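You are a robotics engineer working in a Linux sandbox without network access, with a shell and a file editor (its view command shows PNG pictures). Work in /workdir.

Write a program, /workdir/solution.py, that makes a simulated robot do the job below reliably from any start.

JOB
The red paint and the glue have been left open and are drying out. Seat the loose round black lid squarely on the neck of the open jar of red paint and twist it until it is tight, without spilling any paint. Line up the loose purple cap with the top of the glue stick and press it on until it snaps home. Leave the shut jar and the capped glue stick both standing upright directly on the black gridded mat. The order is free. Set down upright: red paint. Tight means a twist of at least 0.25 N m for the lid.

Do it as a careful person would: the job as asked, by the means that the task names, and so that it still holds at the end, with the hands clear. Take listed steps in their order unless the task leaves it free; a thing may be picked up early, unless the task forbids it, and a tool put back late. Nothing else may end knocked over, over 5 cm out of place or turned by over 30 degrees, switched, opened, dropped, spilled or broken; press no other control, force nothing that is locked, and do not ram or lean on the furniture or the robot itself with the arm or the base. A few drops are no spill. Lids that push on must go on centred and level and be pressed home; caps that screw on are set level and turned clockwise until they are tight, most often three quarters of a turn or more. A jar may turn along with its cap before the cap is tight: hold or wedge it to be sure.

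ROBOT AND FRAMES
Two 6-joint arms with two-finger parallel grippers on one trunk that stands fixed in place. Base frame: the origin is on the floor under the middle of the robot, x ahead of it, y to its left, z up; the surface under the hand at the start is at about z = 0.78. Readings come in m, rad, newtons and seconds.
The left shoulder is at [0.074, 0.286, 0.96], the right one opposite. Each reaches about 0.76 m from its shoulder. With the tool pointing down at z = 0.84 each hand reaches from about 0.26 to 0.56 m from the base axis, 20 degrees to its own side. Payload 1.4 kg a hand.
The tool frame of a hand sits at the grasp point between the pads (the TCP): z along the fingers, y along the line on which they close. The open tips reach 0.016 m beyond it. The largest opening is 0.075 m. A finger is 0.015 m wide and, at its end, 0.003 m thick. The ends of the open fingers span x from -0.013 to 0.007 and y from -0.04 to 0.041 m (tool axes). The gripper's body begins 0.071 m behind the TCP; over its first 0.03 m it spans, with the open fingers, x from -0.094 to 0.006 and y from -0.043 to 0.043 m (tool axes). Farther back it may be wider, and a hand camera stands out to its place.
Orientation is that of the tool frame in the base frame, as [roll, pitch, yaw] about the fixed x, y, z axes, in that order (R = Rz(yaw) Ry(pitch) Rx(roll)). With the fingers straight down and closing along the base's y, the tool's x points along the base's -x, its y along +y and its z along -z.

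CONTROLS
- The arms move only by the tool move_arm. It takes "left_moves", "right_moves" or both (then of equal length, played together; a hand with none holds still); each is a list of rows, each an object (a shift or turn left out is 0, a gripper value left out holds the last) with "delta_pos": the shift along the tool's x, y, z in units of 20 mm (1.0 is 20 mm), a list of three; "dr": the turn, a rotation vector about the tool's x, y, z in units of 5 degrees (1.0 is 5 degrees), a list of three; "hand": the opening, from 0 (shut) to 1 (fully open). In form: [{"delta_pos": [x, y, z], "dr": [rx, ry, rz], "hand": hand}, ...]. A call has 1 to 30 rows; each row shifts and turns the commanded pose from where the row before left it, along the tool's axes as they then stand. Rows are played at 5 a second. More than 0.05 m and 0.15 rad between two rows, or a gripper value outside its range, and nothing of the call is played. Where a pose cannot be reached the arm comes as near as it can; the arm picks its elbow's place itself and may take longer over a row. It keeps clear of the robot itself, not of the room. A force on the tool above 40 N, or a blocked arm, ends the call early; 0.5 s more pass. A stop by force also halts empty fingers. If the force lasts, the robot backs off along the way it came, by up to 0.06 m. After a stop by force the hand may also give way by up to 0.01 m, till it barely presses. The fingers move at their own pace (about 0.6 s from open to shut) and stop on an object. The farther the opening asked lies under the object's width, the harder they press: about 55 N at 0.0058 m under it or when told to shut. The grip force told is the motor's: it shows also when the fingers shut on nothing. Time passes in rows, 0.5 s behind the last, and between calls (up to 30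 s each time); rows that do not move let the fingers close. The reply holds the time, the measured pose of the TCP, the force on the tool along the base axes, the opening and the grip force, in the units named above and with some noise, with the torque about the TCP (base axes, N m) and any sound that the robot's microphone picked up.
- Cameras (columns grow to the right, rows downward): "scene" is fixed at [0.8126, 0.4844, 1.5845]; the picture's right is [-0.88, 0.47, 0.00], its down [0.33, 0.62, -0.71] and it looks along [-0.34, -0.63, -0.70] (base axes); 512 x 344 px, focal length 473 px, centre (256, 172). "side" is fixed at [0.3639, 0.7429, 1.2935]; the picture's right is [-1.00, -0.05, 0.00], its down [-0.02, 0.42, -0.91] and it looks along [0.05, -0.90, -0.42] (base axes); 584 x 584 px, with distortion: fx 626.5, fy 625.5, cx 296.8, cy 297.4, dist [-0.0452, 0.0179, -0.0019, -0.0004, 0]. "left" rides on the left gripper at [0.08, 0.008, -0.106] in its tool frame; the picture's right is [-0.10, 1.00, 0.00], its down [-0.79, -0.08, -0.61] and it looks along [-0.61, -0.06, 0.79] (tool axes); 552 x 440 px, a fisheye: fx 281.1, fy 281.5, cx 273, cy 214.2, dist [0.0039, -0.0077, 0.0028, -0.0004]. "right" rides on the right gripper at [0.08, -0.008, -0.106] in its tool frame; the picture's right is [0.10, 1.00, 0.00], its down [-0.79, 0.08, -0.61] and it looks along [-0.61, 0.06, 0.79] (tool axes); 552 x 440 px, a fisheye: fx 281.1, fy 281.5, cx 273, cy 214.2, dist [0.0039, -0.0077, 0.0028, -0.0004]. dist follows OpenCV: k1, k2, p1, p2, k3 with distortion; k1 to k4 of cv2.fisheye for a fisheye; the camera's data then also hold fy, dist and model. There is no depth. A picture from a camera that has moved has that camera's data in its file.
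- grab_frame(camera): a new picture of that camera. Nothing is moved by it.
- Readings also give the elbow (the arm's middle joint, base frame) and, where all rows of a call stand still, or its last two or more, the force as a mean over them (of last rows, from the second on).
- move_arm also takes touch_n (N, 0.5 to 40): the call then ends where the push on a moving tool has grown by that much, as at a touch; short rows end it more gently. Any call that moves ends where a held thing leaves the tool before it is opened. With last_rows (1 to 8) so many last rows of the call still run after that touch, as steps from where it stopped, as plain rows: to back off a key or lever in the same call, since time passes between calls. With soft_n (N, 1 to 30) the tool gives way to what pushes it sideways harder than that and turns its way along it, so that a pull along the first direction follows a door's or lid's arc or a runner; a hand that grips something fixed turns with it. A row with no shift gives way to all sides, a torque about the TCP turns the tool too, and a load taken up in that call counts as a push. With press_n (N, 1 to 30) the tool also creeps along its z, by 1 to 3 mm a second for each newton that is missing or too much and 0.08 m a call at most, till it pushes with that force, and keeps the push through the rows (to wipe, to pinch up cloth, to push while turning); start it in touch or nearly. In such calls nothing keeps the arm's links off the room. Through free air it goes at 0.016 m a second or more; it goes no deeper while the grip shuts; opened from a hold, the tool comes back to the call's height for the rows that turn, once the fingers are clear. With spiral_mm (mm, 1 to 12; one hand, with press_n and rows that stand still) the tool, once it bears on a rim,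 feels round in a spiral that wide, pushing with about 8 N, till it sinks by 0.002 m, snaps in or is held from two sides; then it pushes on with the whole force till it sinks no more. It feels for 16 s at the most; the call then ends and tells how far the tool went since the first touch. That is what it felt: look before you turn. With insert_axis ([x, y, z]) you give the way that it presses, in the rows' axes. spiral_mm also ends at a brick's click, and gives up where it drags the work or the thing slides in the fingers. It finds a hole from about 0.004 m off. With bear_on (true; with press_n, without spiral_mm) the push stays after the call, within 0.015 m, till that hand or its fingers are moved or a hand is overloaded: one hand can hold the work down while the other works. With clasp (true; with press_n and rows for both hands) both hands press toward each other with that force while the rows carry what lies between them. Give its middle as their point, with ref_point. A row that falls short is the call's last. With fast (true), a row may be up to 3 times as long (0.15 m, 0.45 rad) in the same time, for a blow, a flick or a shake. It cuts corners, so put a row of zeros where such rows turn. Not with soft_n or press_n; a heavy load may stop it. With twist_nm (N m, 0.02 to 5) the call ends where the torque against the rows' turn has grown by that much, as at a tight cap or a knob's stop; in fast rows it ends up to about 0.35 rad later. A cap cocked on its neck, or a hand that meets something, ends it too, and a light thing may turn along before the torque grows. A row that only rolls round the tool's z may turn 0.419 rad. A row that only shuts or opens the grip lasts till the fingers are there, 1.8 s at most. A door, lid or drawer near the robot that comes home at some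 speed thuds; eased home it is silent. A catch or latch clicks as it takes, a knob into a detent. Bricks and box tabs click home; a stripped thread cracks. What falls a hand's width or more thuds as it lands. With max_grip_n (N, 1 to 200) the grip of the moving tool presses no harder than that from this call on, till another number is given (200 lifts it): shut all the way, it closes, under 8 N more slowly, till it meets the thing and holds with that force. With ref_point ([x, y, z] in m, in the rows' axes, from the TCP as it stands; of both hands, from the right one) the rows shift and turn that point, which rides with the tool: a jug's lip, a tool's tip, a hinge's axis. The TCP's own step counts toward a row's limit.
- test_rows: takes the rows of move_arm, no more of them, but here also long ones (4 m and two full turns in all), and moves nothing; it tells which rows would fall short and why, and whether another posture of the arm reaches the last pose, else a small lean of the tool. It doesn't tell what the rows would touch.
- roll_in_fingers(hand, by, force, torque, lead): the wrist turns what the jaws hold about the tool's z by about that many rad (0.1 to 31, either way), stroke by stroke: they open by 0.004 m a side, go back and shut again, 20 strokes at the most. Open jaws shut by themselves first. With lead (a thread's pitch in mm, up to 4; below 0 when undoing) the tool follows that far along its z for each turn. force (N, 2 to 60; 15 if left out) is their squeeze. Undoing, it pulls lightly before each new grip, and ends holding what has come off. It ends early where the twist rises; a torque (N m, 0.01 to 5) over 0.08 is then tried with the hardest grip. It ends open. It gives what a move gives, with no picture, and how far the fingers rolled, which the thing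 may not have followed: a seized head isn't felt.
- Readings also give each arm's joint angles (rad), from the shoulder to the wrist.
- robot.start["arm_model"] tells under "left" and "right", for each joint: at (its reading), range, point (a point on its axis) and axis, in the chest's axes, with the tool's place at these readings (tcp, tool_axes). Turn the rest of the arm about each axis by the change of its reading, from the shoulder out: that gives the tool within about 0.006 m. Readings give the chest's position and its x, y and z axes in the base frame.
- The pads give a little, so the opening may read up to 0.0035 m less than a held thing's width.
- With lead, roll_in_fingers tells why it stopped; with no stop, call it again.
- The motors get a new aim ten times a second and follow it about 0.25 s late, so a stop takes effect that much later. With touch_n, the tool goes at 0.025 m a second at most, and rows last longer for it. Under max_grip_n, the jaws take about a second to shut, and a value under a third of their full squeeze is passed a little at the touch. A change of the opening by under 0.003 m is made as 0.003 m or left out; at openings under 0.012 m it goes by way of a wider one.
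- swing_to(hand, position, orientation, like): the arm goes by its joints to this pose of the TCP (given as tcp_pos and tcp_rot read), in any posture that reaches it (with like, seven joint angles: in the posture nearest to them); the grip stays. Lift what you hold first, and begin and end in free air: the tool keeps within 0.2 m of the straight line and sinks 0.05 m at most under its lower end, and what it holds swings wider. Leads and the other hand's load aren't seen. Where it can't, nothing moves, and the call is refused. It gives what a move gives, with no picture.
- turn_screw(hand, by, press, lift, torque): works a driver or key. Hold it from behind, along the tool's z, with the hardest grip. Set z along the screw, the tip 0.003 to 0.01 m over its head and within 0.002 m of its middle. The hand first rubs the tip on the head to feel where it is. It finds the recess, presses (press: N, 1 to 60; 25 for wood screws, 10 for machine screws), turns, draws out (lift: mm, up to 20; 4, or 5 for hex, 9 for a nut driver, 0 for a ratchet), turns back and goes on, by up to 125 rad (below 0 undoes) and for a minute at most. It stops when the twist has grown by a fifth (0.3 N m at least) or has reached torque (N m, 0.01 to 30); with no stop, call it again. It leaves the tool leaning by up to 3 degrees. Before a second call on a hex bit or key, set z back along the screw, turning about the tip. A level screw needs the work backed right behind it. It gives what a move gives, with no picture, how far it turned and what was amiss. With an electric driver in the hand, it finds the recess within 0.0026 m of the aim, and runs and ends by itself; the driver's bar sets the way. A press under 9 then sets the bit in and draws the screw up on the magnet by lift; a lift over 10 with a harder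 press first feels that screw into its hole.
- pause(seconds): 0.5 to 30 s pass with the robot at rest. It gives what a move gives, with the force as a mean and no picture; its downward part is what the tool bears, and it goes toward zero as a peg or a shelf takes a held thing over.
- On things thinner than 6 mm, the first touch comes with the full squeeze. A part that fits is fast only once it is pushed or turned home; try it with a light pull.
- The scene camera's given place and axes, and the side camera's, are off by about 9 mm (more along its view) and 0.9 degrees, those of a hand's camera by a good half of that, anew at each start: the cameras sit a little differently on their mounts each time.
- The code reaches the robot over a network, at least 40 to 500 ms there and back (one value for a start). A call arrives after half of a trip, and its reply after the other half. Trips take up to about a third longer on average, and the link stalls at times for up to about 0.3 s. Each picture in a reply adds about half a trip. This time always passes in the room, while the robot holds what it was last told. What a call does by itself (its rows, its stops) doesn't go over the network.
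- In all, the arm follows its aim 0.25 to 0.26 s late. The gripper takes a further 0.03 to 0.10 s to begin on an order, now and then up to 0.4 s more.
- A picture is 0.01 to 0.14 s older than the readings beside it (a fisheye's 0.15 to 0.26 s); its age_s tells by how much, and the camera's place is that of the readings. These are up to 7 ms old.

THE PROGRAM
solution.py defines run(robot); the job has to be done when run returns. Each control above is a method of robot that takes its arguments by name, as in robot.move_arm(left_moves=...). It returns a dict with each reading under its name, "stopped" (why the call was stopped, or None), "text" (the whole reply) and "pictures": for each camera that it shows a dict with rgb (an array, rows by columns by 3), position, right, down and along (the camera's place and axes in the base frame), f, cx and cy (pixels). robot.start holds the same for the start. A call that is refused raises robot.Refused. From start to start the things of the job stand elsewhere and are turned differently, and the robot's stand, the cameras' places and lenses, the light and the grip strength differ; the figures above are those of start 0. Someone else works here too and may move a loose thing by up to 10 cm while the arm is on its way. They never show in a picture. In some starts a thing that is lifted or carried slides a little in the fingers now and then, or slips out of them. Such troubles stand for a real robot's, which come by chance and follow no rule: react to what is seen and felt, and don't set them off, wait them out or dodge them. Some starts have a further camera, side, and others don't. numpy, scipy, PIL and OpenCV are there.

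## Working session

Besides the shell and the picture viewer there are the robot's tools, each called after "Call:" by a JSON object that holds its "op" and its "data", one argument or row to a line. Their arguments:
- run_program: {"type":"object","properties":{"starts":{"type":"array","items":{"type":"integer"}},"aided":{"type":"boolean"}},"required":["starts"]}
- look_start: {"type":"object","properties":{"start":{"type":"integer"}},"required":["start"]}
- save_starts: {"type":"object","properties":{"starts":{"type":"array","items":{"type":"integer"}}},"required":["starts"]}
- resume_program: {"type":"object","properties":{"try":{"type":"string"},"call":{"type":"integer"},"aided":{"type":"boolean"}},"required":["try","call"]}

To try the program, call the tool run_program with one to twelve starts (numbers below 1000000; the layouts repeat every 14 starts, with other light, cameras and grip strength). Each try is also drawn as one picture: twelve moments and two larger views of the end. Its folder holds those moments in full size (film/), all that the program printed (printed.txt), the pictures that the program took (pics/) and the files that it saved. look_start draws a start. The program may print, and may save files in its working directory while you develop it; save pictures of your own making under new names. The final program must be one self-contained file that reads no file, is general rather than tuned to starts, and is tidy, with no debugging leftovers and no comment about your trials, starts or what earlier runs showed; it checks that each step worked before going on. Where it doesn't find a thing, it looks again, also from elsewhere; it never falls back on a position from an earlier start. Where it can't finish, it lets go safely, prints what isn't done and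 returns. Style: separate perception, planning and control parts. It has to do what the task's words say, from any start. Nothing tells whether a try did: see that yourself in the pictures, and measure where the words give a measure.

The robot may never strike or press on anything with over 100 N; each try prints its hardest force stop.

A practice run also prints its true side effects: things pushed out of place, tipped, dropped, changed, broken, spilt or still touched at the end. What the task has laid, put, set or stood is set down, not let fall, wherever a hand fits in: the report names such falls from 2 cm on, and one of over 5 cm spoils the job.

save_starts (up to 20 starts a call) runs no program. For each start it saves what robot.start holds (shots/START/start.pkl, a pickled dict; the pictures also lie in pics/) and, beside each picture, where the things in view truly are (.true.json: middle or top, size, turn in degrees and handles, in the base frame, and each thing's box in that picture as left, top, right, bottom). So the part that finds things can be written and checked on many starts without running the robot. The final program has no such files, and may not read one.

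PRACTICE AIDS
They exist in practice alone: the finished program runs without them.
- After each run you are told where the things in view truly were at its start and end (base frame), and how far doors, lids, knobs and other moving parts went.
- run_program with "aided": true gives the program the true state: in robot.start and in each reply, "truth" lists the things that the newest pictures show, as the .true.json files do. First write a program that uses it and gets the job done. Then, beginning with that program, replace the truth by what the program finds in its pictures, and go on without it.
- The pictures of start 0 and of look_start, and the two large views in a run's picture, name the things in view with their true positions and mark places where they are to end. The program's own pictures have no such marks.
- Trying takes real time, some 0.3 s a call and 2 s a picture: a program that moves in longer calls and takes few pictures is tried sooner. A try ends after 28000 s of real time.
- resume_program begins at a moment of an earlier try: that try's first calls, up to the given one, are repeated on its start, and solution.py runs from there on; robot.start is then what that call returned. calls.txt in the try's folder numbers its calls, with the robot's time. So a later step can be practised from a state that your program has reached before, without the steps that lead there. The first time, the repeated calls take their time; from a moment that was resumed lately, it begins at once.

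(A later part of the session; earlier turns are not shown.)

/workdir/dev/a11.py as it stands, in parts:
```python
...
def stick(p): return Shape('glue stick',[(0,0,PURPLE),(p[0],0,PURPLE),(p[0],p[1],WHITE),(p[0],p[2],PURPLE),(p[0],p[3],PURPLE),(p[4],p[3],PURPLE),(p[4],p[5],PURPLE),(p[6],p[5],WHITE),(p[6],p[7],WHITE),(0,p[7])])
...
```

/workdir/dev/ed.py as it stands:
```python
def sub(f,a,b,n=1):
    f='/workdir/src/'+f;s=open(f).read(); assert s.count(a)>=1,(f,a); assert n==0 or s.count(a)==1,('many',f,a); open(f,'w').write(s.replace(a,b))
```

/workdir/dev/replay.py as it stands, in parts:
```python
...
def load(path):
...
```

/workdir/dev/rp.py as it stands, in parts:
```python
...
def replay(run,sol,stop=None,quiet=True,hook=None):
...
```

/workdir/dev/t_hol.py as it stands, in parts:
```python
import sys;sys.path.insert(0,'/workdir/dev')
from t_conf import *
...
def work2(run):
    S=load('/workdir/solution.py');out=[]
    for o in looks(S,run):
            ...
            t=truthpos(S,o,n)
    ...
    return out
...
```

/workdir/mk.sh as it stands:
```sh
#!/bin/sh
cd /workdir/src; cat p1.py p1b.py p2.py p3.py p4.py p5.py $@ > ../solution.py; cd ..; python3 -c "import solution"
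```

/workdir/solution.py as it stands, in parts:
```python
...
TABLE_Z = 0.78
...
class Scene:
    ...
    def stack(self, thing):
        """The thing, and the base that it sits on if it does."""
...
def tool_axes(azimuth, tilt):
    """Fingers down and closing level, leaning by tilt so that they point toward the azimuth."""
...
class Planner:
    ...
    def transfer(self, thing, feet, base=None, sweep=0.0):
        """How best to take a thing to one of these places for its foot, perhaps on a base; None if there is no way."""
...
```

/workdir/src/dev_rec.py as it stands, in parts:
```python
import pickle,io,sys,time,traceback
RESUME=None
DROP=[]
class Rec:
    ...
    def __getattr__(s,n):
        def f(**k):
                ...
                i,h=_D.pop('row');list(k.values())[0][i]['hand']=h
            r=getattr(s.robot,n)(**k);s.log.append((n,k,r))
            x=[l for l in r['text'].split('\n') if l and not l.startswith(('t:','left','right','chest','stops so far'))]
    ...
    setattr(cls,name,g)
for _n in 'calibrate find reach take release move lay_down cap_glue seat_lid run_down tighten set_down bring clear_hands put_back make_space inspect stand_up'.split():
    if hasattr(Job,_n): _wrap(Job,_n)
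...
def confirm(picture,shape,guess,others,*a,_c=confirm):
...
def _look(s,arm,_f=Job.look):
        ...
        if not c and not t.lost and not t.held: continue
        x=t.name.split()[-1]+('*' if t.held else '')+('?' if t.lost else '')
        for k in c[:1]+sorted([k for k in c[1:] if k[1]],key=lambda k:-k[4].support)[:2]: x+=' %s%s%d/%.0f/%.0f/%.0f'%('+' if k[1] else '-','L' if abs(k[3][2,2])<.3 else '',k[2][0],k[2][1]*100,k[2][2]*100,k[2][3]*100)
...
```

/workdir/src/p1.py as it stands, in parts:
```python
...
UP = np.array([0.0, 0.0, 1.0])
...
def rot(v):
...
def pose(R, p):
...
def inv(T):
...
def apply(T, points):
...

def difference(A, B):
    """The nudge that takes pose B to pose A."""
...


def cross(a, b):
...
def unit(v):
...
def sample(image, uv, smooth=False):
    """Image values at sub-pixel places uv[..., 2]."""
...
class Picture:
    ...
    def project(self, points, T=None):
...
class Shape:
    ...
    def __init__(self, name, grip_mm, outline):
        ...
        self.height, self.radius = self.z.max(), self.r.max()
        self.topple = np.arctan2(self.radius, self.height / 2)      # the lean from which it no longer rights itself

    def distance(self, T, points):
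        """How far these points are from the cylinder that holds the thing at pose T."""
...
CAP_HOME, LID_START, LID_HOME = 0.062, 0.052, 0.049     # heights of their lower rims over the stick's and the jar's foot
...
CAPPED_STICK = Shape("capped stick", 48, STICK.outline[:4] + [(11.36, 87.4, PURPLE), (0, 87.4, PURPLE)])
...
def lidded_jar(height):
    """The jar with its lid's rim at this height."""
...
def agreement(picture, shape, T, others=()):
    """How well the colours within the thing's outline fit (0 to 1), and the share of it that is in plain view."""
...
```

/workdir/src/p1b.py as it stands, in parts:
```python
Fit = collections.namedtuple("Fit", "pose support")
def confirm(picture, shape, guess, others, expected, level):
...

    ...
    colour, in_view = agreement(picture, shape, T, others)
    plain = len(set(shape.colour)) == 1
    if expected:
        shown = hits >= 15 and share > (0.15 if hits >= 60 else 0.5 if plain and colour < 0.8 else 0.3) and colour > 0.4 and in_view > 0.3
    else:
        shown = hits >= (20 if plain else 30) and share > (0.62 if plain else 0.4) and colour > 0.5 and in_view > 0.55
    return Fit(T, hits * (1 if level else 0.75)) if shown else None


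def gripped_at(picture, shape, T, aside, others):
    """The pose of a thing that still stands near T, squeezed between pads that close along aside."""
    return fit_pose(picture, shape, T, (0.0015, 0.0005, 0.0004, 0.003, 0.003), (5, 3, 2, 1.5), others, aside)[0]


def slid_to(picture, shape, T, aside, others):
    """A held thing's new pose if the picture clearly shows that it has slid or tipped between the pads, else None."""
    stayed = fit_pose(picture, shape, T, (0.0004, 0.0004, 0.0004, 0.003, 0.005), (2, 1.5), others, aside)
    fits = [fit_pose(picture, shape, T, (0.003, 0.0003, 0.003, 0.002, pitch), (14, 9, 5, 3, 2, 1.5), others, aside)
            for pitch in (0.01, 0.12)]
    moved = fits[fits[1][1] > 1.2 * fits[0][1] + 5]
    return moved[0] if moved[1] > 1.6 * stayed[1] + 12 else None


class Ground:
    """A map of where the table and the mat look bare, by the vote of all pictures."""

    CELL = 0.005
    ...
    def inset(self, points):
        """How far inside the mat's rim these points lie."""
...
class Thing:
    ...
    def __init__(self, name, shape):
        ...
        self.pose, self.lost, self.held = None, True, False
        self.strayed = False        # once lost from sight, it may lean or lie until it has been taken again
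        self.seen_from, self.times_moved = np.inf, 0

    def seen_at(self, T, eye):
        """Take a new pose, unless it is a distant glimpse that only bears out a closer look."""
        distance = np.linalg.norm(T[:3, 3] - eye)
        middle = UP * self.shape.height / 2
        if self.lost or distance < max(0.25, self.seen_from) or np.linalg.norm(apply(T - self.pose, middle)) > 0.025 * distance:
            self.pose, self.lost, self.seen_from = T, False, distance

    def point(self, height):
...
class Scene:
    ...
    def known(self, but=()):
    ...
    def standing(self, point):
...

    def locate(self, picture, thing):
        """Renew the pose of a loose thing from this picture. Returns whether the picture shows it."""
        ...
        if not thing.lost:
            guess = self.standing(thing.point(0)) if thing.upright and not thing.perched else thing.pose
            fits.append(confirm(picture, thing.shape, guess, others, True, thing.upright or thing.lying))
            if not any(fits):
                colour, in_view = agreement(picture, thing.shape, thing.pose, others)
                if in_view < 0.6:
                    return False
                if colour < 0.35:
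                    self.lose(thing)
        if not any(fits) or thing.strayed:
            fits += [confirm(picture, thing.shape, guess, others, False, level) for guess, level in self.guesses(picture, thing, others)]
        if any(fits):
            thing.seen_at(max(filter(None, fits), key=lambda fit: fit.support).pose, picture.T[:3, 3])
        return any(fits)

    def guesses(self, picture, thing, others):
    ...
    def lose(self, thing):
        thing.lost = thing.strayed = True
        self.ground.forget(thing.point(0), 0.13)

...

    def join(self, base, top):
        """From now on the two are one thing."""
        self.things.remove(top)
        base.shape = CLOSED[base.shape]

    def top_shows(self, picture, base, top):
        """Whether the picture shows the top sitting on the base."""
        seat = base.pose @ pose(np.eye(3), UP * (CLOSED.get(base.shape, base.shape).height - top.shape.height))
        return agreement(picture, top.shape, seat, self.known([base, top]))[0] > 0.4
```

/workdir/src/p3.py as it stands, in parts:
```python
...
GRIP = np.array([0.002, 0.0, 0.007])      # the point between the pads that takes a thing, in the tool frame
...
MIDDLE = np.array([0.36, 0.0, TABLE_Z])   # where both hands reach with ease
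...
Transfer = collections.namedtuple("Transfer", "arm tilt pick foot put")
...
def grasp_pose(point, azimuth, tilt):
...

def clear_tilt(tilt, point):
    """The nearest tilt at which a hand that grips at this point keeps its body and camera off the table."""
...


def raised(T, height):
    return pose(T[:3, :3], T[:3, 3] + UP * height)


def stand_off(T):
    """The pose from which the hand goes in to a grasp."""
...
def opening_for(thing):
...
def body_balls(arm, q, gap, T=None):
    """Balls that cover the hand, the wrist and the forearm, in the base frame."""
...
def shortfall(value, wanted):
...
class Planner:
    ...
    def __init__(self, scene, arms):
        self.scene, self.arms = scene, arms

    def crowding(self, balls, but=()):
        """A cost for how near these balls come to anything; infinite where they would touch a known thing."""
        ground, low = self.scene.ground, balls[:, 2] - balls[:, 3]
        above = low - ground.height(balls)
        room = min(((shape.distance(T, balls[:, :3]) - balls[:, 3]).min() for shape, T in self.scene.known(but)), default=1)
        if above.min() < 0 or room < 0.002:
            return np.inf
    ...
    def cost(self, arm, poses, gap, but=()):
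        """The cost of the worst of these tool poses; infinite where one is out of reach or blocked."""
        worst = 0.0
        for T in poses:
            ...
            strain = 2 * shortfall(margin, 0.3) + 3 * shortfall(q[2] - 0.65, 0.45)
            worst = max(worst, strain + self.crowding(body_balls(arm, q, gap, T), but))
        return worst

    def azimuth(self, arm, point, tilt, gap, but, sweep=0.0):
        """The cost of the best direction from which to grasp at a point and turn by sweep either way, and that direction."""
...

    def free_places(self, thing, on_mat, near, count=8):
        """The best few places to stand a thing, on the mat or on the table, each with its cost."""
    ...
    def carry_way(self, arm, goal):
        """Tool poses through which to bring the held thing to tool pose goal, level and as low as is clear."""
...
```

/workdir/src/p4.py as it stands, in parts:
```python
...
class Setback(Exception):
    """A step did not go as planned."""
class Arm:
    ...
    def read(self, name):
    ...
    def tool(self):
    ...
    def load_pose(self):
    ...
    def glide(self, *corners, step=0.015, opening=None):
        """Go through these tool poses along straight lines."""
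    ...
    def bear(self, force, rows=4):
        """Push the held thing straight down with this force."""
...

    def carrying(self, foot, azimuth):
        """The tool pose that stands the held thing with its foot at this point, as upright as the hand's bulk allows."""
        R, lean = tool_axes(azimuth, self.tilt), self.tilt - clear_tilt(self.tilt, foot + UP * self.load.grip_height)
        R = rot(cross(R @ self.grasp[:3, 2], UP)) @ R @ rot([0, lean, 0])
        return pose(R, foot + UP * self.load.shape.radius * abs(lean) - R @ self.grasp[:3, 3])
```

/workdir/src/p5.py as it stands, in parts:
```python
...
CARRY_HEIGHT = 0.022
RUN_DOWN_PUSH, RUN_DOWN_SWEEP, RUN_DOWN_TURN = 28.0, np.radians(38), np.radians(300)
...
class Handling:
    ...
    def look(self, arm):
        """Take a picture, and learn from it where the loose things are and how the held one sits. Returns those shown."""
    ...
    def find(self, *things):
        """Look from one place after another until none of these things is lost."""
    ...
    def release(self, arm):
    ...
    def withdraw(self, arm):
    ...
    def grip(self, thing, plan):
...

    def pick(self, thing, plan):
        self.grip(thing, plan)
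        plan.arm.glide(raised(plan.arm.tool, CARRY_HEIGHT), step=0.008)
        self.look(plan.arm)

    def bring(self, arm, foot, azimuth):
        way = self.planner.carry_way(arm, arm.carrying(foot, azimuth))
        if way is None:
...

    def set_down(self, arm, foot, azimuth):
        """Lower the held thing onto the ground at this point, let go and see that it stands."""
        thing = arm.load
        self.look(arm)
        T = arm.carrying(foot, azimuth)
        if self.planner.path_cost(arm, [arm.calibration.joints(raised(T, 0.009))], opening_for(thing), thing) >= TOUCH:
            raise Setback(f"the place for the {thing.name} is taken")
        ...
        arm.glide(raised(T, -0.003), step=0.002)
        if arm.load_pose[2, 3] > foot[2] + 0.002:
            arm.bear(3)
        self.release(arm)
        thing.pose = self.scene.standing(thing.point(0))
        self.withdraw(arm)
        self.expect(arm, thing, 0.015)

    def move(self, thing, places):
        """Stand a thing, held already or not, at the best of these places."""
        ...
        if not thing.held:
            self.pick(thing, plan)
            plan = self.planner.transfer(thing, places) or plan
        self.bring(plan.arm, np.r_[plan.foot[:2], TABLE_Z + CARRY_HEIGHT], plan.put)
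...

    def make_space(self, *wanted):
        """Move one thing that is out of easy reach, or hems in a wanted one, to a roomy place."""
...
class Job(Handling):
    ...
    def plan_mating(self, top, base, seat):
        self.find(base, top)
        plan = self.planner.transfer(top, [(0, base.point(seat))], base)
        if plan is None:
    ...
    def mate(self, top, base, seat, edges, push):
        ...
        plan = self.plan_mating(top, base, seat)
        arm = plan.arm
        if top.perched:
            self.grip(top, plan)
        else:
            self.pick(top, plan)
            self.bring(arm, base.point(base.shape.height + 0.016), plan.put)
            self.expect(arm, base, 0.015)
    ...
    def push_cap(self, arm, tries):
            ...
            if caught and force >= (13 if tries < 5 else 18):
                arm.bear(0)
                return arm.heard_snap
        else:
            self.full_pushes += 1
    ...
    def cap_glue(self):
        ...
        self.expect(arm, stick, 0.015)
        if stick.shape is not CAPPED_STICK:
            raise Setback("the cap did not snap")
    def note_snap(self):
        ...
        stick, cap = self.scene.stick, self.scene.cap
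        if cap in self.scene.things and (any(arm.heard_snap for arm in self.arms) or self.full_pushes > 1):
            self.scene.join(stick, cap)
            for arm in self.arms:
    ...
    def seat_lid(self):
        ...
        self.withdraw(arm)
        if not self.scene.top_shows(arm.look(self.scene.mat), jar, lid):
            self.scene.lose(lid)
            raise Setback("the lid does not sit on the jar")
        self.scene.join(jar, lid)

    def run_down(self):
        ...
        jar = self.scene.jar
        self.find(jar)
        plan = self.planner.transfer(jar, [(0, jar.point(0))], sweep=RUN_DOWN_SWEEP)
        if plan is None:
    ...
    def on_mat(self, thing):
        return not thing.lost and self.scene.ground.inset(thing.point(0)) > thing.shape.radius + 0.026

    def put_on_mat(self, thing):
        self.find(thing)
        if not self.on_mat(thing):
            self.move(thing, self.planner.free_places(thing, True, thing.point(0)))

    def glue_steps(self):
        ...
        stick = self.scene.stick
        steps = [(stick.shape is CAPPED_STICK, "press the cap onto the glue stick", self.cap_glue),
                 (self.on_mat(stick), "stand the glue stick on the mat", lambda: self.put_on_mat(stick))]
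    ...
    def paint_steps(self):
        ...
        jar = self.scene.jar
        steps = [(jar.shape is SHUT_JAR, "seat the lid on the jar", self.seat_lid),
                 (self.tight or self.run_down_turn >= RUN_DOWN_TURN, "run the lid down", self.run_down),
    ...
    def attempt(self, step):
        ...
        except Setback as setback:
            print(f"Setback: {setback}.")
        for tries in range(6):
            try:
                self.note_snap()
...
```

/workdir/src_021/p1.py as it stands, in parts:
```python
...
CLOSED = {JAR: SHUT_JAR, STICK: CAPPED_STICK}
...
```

```bash
cd /workdir && cat > /tmp/e.py <<'E'
import sys;sys.path.insert(0,'/workdir/dev')
from ed import sub
# geometry / perception
sub('p3.py','''def raised(T, height):
    return pose(T[:3, :3], T[:3, 3] + UP * height)


''','')
sub('p1.py','''def difference(A, B):''','''def raised(T, height):
    return pose(T[:3, :3], T[:3, 3] + UP * height)


def difference(A, B):''')
sub('p1.py','''        self.topple = np.arctan2(self.radius, self.height / 2)      # the lean from which it no longer rights itself
''','''        self.plain = len(set(self.colour)) == 1
        self.topple = np.arctan2(self.radius, self.height / 2)      # the lean from which it no longer rights itself

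    def end_for_end(self, T):
        return T @ pose(np.diag([1.0, -1.0, -1.0]), UP * self.height)
''')
sub('p1b.py','''    plain = len(set(shape.colour)) == 1
    if expected:
        shown = hits >= 15 and share > (0.15 if hits >= 60 else 0.5 if plain and colour < 0.8 else 0.3) and colour > 0.4 and in_view > 0.3
    else:
        shown = hits >= (20 if plain else 30) and share > (0.62 if plain else 0.4) and colour > 0.5 and in_view > 0.55
    return Fit(T, hits * (1 if level else 0.75)) if shown else None
''','''    if expected:
        enough = 0.15 if hits >= 60 else 0.22 if colour > 0.85 else 0.5 if shape.plain and colour < 0.8 else 0.3
        shown = hits >= 15 and share > enough and colour > 0.4 and in_view > 0.3
    else:
        count, enough = (20, 0.62) if shape.plain else (30, 0.4)
        shown = hits >= count and share > enough and colour > 0.5 and in_view > 0.55
    return Fit(T, hits * (1 if level else 0.75)) if shown else None


def shows_hollow(picture, shape, T, others):
    """Whether the upper end of a lid or cap is its open one, which is far darker than its rim; None if this view can't tell."""
    eye = apply(inv(T), picture.T[:3, 3])
    if np.linalg.norm(eye) > 0.2 or not 0.45 < unit(eye)[2] < 0.92 or agreement(picture, shape, T, others)[1] < 0.9:
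        return None
    angles = np.arctan2(eye[1], eye[0]) + np.linspace(-0.7, 0.7, 9)
    near_rim = np.c_[np.cos(angles), np.sin(angles), 0 * angles] * shape.radius

    def brightness(out, up):
        points = near_rim * np.reshape(out, (-1, 1, 1)) + UP * shape.height * np.reshape(up, (-1, 1, 1))
        return sample(picture.gray, picture.project(apply(T, points)))

    inside, wall = np.median(brightness([-0.3, -0.45, -0.6], 1)), np.median(brightness(1, [0.4, 0.6, 0.8]))
    return inside < min(wall, 0.25 * np.median(brightness(np.linspace(0.75, 1, 6), 1).max(0)))
''')
sub('p1b.py','''        self.strayed = False        # once lost from sight, it may lean or lie until it has been taken again
''','''        self.strayed = False        # once lost from sight, it may lean or lie until it has been taken again
        self.tumbled = False        # and from then on it is watched for being inverted
        self.inverted = self.closed = False
''')
sub('p1b.py','''        middle = UP * self.shape.height / 2
''','''        middle = UP * self.shape.height / 2
        if not self.lost and self.shape.plain and T[:3, 2] @ self.pose[:3, 2] < -0.7:
            T = self.shape.end_for_end(T)
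''')
sub('p1b.py','''    def locate(self, picture, thing):''','''    def resting(self, shape, T):
        """Pose T let down onto the ground: on the foot or on the side, whichever is nearer."""
        foot = self.standing(T[:3, 3])
        return foot if T[2, 2] > 0.5 else raised(foot, shape.radius) @ pose(rot(np.pi / 2 * unit(cross(UP, T[:3, 2]))), 0)

    def locate(self, picture, thing):''')
sub('p1b.py','''            guess = self.standing(thing.point(0)) if thing.upright and not thing.perched else thing.pose
            fits.append(confirm(picture, thing.shape, guess, others, True, thing.upright or thing.lying))
''','''            level = thing.upright or thing.lying
            guess = self.resting(thing.shape, thing.pose) if level and not thing.perched else thing.pose
            fits.append(confirm(picture, thing.shape, guess, others, True, level))
''')
sub('p1b.py','''        if any(fits):
            thing.seen_at(max(filter(None, fits), key=lambda fit: fit.support).pose, picture.T[:3, 3])
        return any(fits)
''','''        if not any(fits):
            return False
        thing.seen_at(max(filter(None, fits), key=lambda fit: fit.support).pose, picture.T[:3, 3])
        if thing.tumbled and thing in self.perches:
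            hollow = thing.upright and shows_hollow(picture, thing.shape, thing.pose, others)
            thing.inverted = thing.inverted if hollow is None else hollow
        return True
''')
sub('p1b.py','''        thing.lost = thing.strayed = True
''','''        thing.lost = thing.strayed = thing.tumbled = True
''')
sub('p1b.py','''    def join(self, base, top):
        """From now on the two are one thing."""
        self.things.remove(top)
        base.shape = CLOSED[base.shape]

    def top_shows(self, picture, base, top):
        """Whether the picture shows the top sitting on the base."""
        seat = base.pose @ pose(np.eye(3), UP * (CLOSED.get(base.shape, base.shape).height - top.shape.height))
        return agreement(picture, top.shape, seat, self.known([base, top]))[0] > 0.4
''','''    def join(self, base, top, shape):
        """From now on the two are one thing of this shape."""
        self.things.remove(top)
        base.shape, base.closed = shape, True

    def top_shows(self, picture, top):
        """Whether the picture shows the top sitting on its base."""
        base, height = self.perches[top]
        seat = base.pose @ pose(np.eye(3), UP * height)
        return agreement(picture, top.shape, seat, self.known([base, top]))[0] > 0.4
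''')
# planning
sub('p3.py','''        self.scene, self.arms = scene, arms

''','''        self.scene, self.arms, self.shunned = scene, arms, []

    def shun(self):
        """From now on, prefer poses other than the ones that the hands are in."""
        self.shunned += [(arm, arm.tool) for arm in self.arms]

    def room(self, balls, but):
        """The least distance from these balls to a known thing."""
        return min(((shape.distance(T, balls[:, :3]) - balls[:, 3]).min() for shape, T in self.scene.known(but)), default=1)

''')
sub('p3.py','''        above = low - ground.height(balls)
        room = min(((shape.distance(T, balls[:, :3]) - balls[:, 3]).min() for shape, T in self.scene.known(but)), default=1)
''','''        above, room = low - ground.height(balls), self.room(balls, but)
''')
sub('p3.py','''        """The cost of the worst of these tool poses; infinite where one is out of reach or blocked."""
''','''        """The cost of the worst of these tool poses, of which the first is a grasp; infinite if one can't be taken."""
''')
sub('p3.py','''            worst = max(worst, strain + self.crowding(body_balls(arm, q, gap, T), but))
        return worst
''','''            sight = np.c_[np.linspace((T @ arm.calibration.mount)[:3, 3], apply(poses[0], GRIP), 12), np.zeros(12)]
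            blindness = 3 * shortfall(self.room(sight, but), 0.015)
            worst = max(worst, strain + blindness + self.crowding(body_balls(arm, q, gap, T), but))
        nearness = [difference(T, poses[0]) / np.repeat([0.1, 0.25], 3) for other, T in self.shunned if other is arm]
        return worst + sum(np.exp(-d @ d) for d in nearness)
''')
sub('p3.py','''    def free_places(self''','''    def tipping(self, thing):
        """How best to lay a standing thing on its side on the spot, so that a like move stands it on its other end; or None."""
        points, best = [thing.point(thing.grip_height), thing.point(thing.shape.radius)], (np.inf, None)
        for arm in self.arms:
            for azimuth in np.radians(np.arange(-180, 180, 15)):
                poses = [grasp_pose(point, azimuth, clear_tilt(tilt, point)) for point in points for tilt in (-1, 1)]
                cost = self.cost(arm, poses + [stand_off(T) for T in poses], opening_for(thing), [thing])
                if cost < best[0]:
                    best = (cost, Transfer(arm, clear_tilt(-1, points[0]), azimuth, thing.point(0), azimuth))
        return best[1]

    def free_places(self''')
sub('p4.py','''    def carrying(self, foot, azimuth):
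        """The tool pose that stands the held thing with its foot at this point, as upright as the hand's bulk allows."""
        R, lean = tool_axes(azimuth, self.tilt), self.tilt - clear_tilt(self.tilt, foot + UP * self.load.grip_height)
        R = rot(cross(R @ self.grasp[:3, 2], UP)) @ R @ rot([0, lean, 0])
        return pose(R, foot + UP * self.load.shape.radius * abs(lean) - R @ self.grasp[:3, 3])
''','''    def carrying(self, foot, azimuth, on_side=False):
        """The tool pose that stands the held thing on this point, or lays it there, as nearly as the hand's bulk allows."""
        shape = self.load.shape
        wanted, height = (self.tilt + np.pi / 2, shape.radius) if on_side else (self.tilt, shape.grip_height)
        R, lean = tool_axes(azimuth, self.tilt), self.tilt - clear_tilt(wanted, foot + UP * height)
        R = rot(cross(R @ self.grasp[:3, 2], UP)) @ R @ rot([0, lean, 0])
        return pose(R, foot + UP * shape.radius * abs(np.sin(lean)) - R @ self.grasp[:3, 3])
''')
# job
sub('p5.py','''    def pick(self, thing, plan):
        self.grip(thing, plan)
        plan.arm.glide(raised(plan.arm.tool, CARRY_HEIGHT), step=0.008)
        self.look(plan.arm)
''','''    def lift(self, arm):
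        arm.glide(raised(arm.tool, CARRY_HEIGHT), step=0.008)
        self.look(arm)
''')
sub('p5.py','''    def set_down(self, arm, foot, azimuth):
        """Lower the held thing onto the ground at this point, let go and see that it stands."""
        thing = arm.load
        self.look(arm)
        T = arm.carrying(foot, azimuth)
''','''    def set_down(self, arm, foot, azimuth, on_side=False):
        """Lower the held thing onto the ground at this point, let go and see that it stays."""
        thing = arm.load
        self.look(arm)
        T = arm.carrying(foot, azimuth, on_side)
''')
sub('p5.py','if arm.load_pose[2, 3] > foot[2] + 0.002:','if arm.tool[2, 3] > T[2, 3] + 0.002:')
sub('p5.py','''        thing.pose = self.scene.standing(thing.point(0))
        self.withdraw(arm)''','''        thing.pose = self.scene.resting(thing.shape, thing.pose)
        self.withdraw(arm)''')
sub('p5.py','''            self.pick(thing, plan)
            plan = self''','''            self.grip(thing, plan)
            self.lift(plan.arm)
            plan = self''')
sub('p5.py','''    def make_space(self''','''    def tip_over(self, thing):
        """Lay a thing that stands on its head on its side."""
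        plan = self.planner.tipping(thing)
        if plan is None:
            self.move(thing, self.planner.free_places(thing, False, MIDDLE, 14))
            plan = self.planner.tipping(thing)
        if plan is None:
            raise Setback(f"there is no room to turn the {thing.name} over")
        self.grip(thing, plan)
        self.lift(plan.arm)
        plan.arm.glide(plan.arm.carrying(plan.foot + UP * CARRY_HEIGHT, plan.put, on_side=True), step=0.02)
        self.set_down(plan.arm, plan.foot, plan.put, on_side=True)
        thing.pose, thing.inverted = thing.shape.end_for_end(thing.pose), False

    def find_standing(self, *things):
        """Find these things, and bring any that has tumbled back onto its foot, a quarter turn at a time."""
        self.find(*things)
        for thing in things:
            if thing.inverted:
                self.tip_over(thing)
            if not thing.upright and not thing.perched:
                self.move(thing, self.planner.free_places(thing, False, thing.point(0), 14))

    def make_space(self''')
sub('p5.py','''        self.find(base, top)
''','''        self.find_standing(base, top)
''')
sub('p5.py','''        arm = plan.arm
        if top.perched:
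            self.grip(top, plan)
        else:
            self.pick(top, plan)
''','''        arm, perched = plan.arm, top.perched
        self.grip(top, plan)
        if top.inverted:
            raise Setback(f"the {top.name} is upside down")
        if not perched:
            self.lift(arm)
''')
sub('p5.py','if stick.shape is not CAPPED_STICK:','if not stick.closed:')
sub('p5.py','''        if cap in self.scene.things and (''','''        if not stick.closed and (''')
sub('p5.py','self.scene.join(stick, cap)','self.scene.join(stick, cap, CAPPED_STICK)')
sub('p5.py','top_shows(arm.look(self.scene.mat), jar, lid)','top_shows(arm.look(self.scene.mat), lid)')
sub('p5.py','self.scene.join(jar, lid)','self.scene.join(jar, lid, lidded_jar(LID_START))')
sub('p5.py','''        self.find(jar)
''','''        self.find_standing(jar)
''',0)
sub('p5.py','''            arm.bear(0)
            self.release(arm)
            if self.run_down_turn''','''            jar.shape = lidded_jar(np.interp(self.run_down_turn, [0, RUN_DOWN_TURN], [LID_START, LID_HOME]))
            arm.bear(0)
            self.release(arm)
            if self.run_down_turn''')
sub('p5.py','''        return not thing.lost and self.scene.ground.inset(thing.point(0)) > thing.shape.radius + 0.026
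''','''        """Whether the thing has been set down well within the mat's rim and has stayed there."""
        return not (thing.lost or thing.strayed) and self.scene.ground.inset(thing.point(0)) > thing.shape.radius + 0.026
''')
sub('p5.py','''        if not self.on_mat(thing):
            self.move(thing, self.planner.free_places(thing, True, thing.point(0)))
''','''        self.move(thing, self.planner.free_places(thing, True, thing.point(0)))
''')
sub('p5.py','(stick.shape is CAPPED_STICK, ','(stick.closed, ')
sub('p5.py','(jar.shape is SHUT_JAR, ','(jar.closed, ')
sub('p5.py','''            print(f"Setback: {setback}.")
''','''            print(f"Setback: {setback}.")
            self.planner.shun()
''')
sub('dev_rec.py','inspect stand_up','inspect tip_over lift')
sub('dev_rec.py',"""            r=getattr(s.robot,n)(**k);""","""            if len(s.log)>MAXCALLS: raise RuntimeError('call cap')
            r=getattr(s.robot,n)(**k);""")
sub('dev_rec.py',"RESUME=None","RESUME=None\nMAXCALLS=600")
sub('dev_rec.py',"+('?' if t.lost else '')","+('?' if t.lost else '')+('INV' if t.inverted else '')")
E
python3 /tmp/e.py && ./mk.sh dev_rec.py && grep -n "SHUT_JAR\|CLOSED\|self.pick(" src/p*.py; python3 -m pyflakes solution.py 2>&1 | head
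```

```text
python3.13: No module named pyflakes
```

```bash
cd /workdir && python3 - <<'E'
import sys;sys.path.insert(0,'/workdir/dev')
from ed import sub
sub('p5.py','''            if thing.inverted:
                self.tip_over''','''            if thing.inverted and not thing.perched:
                self.tip_over''')
E
./mk.sh dev_rec.py; cat > dev/t_lie.py <<'E'
import sys;sys.path.insert(0,'/workdir/dev')
from rp import *
import time
S,J,r=replay(sys.argv[1],'/workdir/solution.py',int(sys.argv[2]))
np.set_printoptions(precision=3,suppress=True)
sc=J.scene;P=J.planner;rng=np.random.default_rng(0)
for a in J.arms: a.load=None
for t in sc.things: t.held=False;print(t.name,t.point(0))
import io,contextlib
for name in ('cap','stick','lid'):
    t=getattr(sc,name);T0=t.pose;res=[];t0=time.time()
    while len(res)<40:
        p=np.array([rng.uniform(.28,.55),rng.uniform(-.3,.25),0]);h=rng.uniform(0,6.28)
        if any(s.distance(T,p+[0,0,.79])<.05 for s,T in sc.known([t])): continue
        t.pose=sc.standing(p)
        with contextlib.redirect_stdout(io.StringIO()):
            tip=P.tipping(t) is not None
            t.pose=sc.resting(t.shape,S.pose(S.rot([0,0,h])@S.rot([0,1.57,0]),p))
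            a=P.transfer(t,P.free_places(t,False,t.point(0),14)) is not None
            t.pose=t.shape.end_for_end(t.pose)
            b=P.transfer(t,P.free_places(t,False,t.point(0),14)) is not None
        res.append((tip,a,a or b))
    t.pose=T0;print(name,'tip, lying, either',np.mean(res,0),'%.1fs'%((time.time()-t0)/40))
E
python3 dev/t_lie.py 022_start20 23 2>&1 | tail -8
```

```text
paint jar [0.43  0.125 0.78 ]
glue stick [0.466 0.017 0.78 ]
lid [0.499 0.205 0.78 ]
cap [ 0.492 -0.146  0.78 ]
cap tip, lying, either [0.775 0.575 0.95 ] 0.3s
stick tip, lying, either [0.025 0.5   0.7  ] 0.3s
lid tip, lying, either [0.625 0.725 0.95 ] 0.5s
```

```bash
cd /workdir && cat > /tmp/e.py <<'E'
import sys;sys.path.insert(0,'/workdir/dev')
from ed import sub
s=open('/workdir/src/p3.py').read()
a=s.index('    def azimuth(self');b=s.index('    def free_places')
s=s[:a]+'''    def azimuth(self, arm, point, attitudes, gap, but):
        """The cost of the best direction from which to grasp at a point with each of these turns and tilts, and that direction."""
        radial = np.arctan2(*(point - arm.kinematics.points[0])[1::-1])
        best = (np.inf, radial)
        for offset in sorted(np.radians(np.arange(-75, 76, 15)), key=abs):
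            if 0.5 * offset ** 2 < best[0]:
                poses = [grasp_pose(point, radial + offset + turn, tilt) for turn, tilt in attitudes]
                poses += [stand_off(poses[-1]), raised(poses[-1], 0.025)]
                best = min(best, (0.5 * offset ** 2 + self.cost(arm, poses, gap, but), radial + offset))
        return best

    def grips(self, thing, on_side):
        """Ways to take a thing: the cost, the arm, its azimuth and tilt, and the tilt at which the thing is then upright."""
        point, gap = thing.point(thing.grip_height), opening_for(thing)
        heading = np.arctan2(thing.pose[1, 2], thing.pose[0, 2])
        for arm in self.arms:
            if arm.load is thing:
                yield 0.0, arm, None, None, arm.tilt
            elif thing.lying and not thing.held:
                for azimuth, way in ((heading, 1), (heading + np.pi, -1)):
                    for tilt in -way * np.radians(np.arange(-33, 46, 6)):
                        T = grasp_pose(point, azimuth, tilt)
                        cost = self.cost(arm, [T, stand_off(T), raised(T, 0.025)], gap, [thing])
                        yield cost + tilt ** 2, arm, azimuth, tilt, tilt + way * np.pi / 2
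            elif not thing.held:
                for tilt in widest_tilts(point) if on_side else np.radians(np.arange(8, 60, 6)):
                    cost, azimuth = self.azimuth(arm, point, [(0, tilt)], gap, self.scene.stack(thing))
                    yield cost + 2 * tilt ** 2, arm, azimuth, tilt, tilt

    def transfer(self, thing, feet, base=None, sweep=0.0, on_side=False):
        """How best to take a thing to one of these places, perhaps on a base; None if there is no way.

        There the hand can turn by sweep either way; a thing that is laid on its side can be stood up from there."""
        best = (np.inf, None)
        topple = np.pi / 2 - thing.shape.topple if on_side else thing.shape.topple
        for pick_cost, arm, pick, tilt, upright in sorted(self.grips(thing, on_side), key=lambda grip: grip[0]):
            for extra, foot in feet:
                point, put_tilt, lean = putting(thing.shape, upright, foot, on_side)
                cost = pick_cost + extra + 3 * lean
                if cost < best[0] and lean < 0.45 * topple:
                    attitudes = [(0, later) for later in widest_tilts(point) if on_side]
                    attitudes += [(turn, put_tilt) for turn in np.unique(np.linspace(-sweep, sweep, 5))]
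                    put_cost, put = self.azimuth(arm, point, attitudes, opening_for(thing), [thing, base])
                    if cost + put_cost < best[0]:
                        best = (cost + put_cost, Transfer(arm, tilt, pick, foot, put))
        return best[1]

'''+s[b:]
a=s.index('def clear_tilt');b=s.index('def stand_off')
s=s[:a]+'''def widest_tilts(point):
    """The tilts between which a hand that grips at this point keeps its body and its camera off the table."""
    height = point[2] - TABLE_Z
    return -0.48 - 9 * height, 0.72 + 7 * height


def putting(shape, upright, foot, on_side):
    """For a held thing that is upright at that tilt: the grip point and tilt to put it down, and the lean it is left with."""
    wanted = upright - np.copysign(np.pi / 2, upright) * on_side
    point = foot + UP * (shape.radius if on_side else shape.grip_height)
    tilt = np.clip(wanted, *widest_tilts(point))
    return point, tilt, abs(tilt - wanted)


'''+s[b:]
open('/workdir/src/p3.py','w').write(s)
s=open('/workdir/src/p4.py').read()
a=s.index('        shape = self.load.shape\n        wanted')
s=s[:a]+'''        shape, R = self.load.shape, tool_axes(azimuth, self.tilt)
        pitch = self.tilt - putting(shape, self.tilt, foot, on_side)[1]
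        R = rot(cross(R @ self.grasp[:3, 2], UP)) @ R @ rot([0, pitch, 0])
        overhang = R @ self.grasp[:3, 2] * [1, 1, 0]
        return pose(R, foot + UP * shape.radius * abs(np.sin(pitch)) - overhang * shape.grip_height - R @ self.grasp[:3, 3])
'''
open('/workdir/src/p4.py','w').write(s)
s=open('/workdir/src/p5.py').read()
a=s.index('    def move(self');b=s.index('    def make_space')
s=s[:a]+'''    def move(self, thing, places, on_side=False):
        """Stand or lay a thing, held already or not, at the best of these places."""
        plan = self.planner.transfer(thing, places, on_side=on_side)
        if plan is None:
            raise Setback(f"no hand can move the {thing.name}")
        thing.times_moved += 1
        if not thing.held:
            self.grip(thing, plan)
            self.lift(plan.arm)
            plan = self.planner.transfer(thing, places, on_side=on_side) or plan
        self.bring(plan.arm, np.r_[plan.foot[:2], TABLE_Z + CARRY_HEIGHT], plan.put, on_side)
        self.set_down(plan.arm, plan.foot, plan.put, on_side)

    def find_standing(self, *things):
        """Find these things, and bring any that has tumbled back onto its foot, a quarter turn at a time."""
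        self.find(*things)
        for thing in things:
            places = self.planner.free_places(thing, False, (thing.point(0) + MIDDLE) / 2, 14)
            if thing.inverted and not thing.perched:
                self.move(thing, places, on_side=True)
                thing.pose, thing.inverted = thing.shape.end_for_end(thing.pose), False
            if thing.lying and self.planner.transfer(thing, places) is None:
                self.move(thing, places, on_side=True)
            if not thing.upright and not thing.perched:
                self.move(thing, places)

'''+s[b:]
open('/workdir/src/p5.py','w').write(s)
sub('p5.py','''    def bring(self, arm, foot, azimuth):
        way = self.planner.carry_way(arm, arm.carrying(foot, azimuth))''','''    def bring(self, arm, foot, azimuth, on_side=False):
        way = self.planner.carry_way(arm, arm.carrying(foot, azimuth, on_side))''')
sub('p5.py','def set_down(self, arm, foot, azimuth, on_side=False):','def set_down(self, arm, foot, azimuth, on_side):')
sub('p5.py','''        self.find(thing)
        self.move(thing, self.planner.free_places(thing, True''','''        self.find_standing(thing)
        self.move(thing, self.planner.free_places(thing, True''')
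E
python3 /tmp/e.py; grep -n "clear_tilt" src/p*.py; ./mk.sh dev_rec.py; cat > dev/t_lie.py <<'E'
import sys;sys.path.insert(0,'/workdir/dev')
from rp import *
import time
S,J,r=replay(sys.argv[1],'/workdir/solution.py',int(sys.argv[2]))
np.set_printoptions(precision=3,suppress=True)
sc=J.scene;P=J.planner;rng=np.random.default_rng(0)
for a in J.arms: a.load=None
for t in sc.things: t.held=False
import io,contextlib
for name in ('cap','stick','lid'):
    t=getattr(sc,name);T0=t.pose;res=[];t0=time.time()
    while len(res)<40:
        p=np.array([rng.uniform(.28,.55),rng.uniform(-.3,.25),0]);h=rng.uniform(0,6.28)
        if any(s.distance(T,p+[0,0,.79])<.05 for s,T in sc.known([t])): continue
        t.pose=sc.standing(p);pl=P.free_places(t,False,(t.point(0)+S.MIDDLE)/2,14)
        with contextlib.redirect_stdout(io.StringIO()):
            tip=name!='stick' and P.transfer(t,pl,on_side=True) is not None
            t.pose=sc.resting(t.shape,S.pose(S.rot([0,0,h])@S.rot([0,1.57,0]),p))
            a=P.transfer(t,pl) is not None
            b=P.transfer(t,pl,on_side=True) is not None
        res.append((tip,a,a or b))
    t.pose=T0;print(name,'tip, lying, either',np.mean(res,0),'%.1fs'%((time.time()-t0)/40))
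E
python3 dev/t_lie.py 022_start20 23 2>&1 | tail -8
```

```text
cap tip, lying, either [1.    0.6   0.975] 1.4s
stick tip, lying, either [0.    0.475 1.   ] 1.2s
lid tip, lying, either [1.    0.725 0.975] 1.9s
```

```bash
cd /workdir && sed -i 's/^DROP=.*/DROP=["cap","lid"]/' src/dev_rec.py && ./mk.sh dev_rec.py && cp solution.py dev/sol024.py
```

```text
(no output)
```

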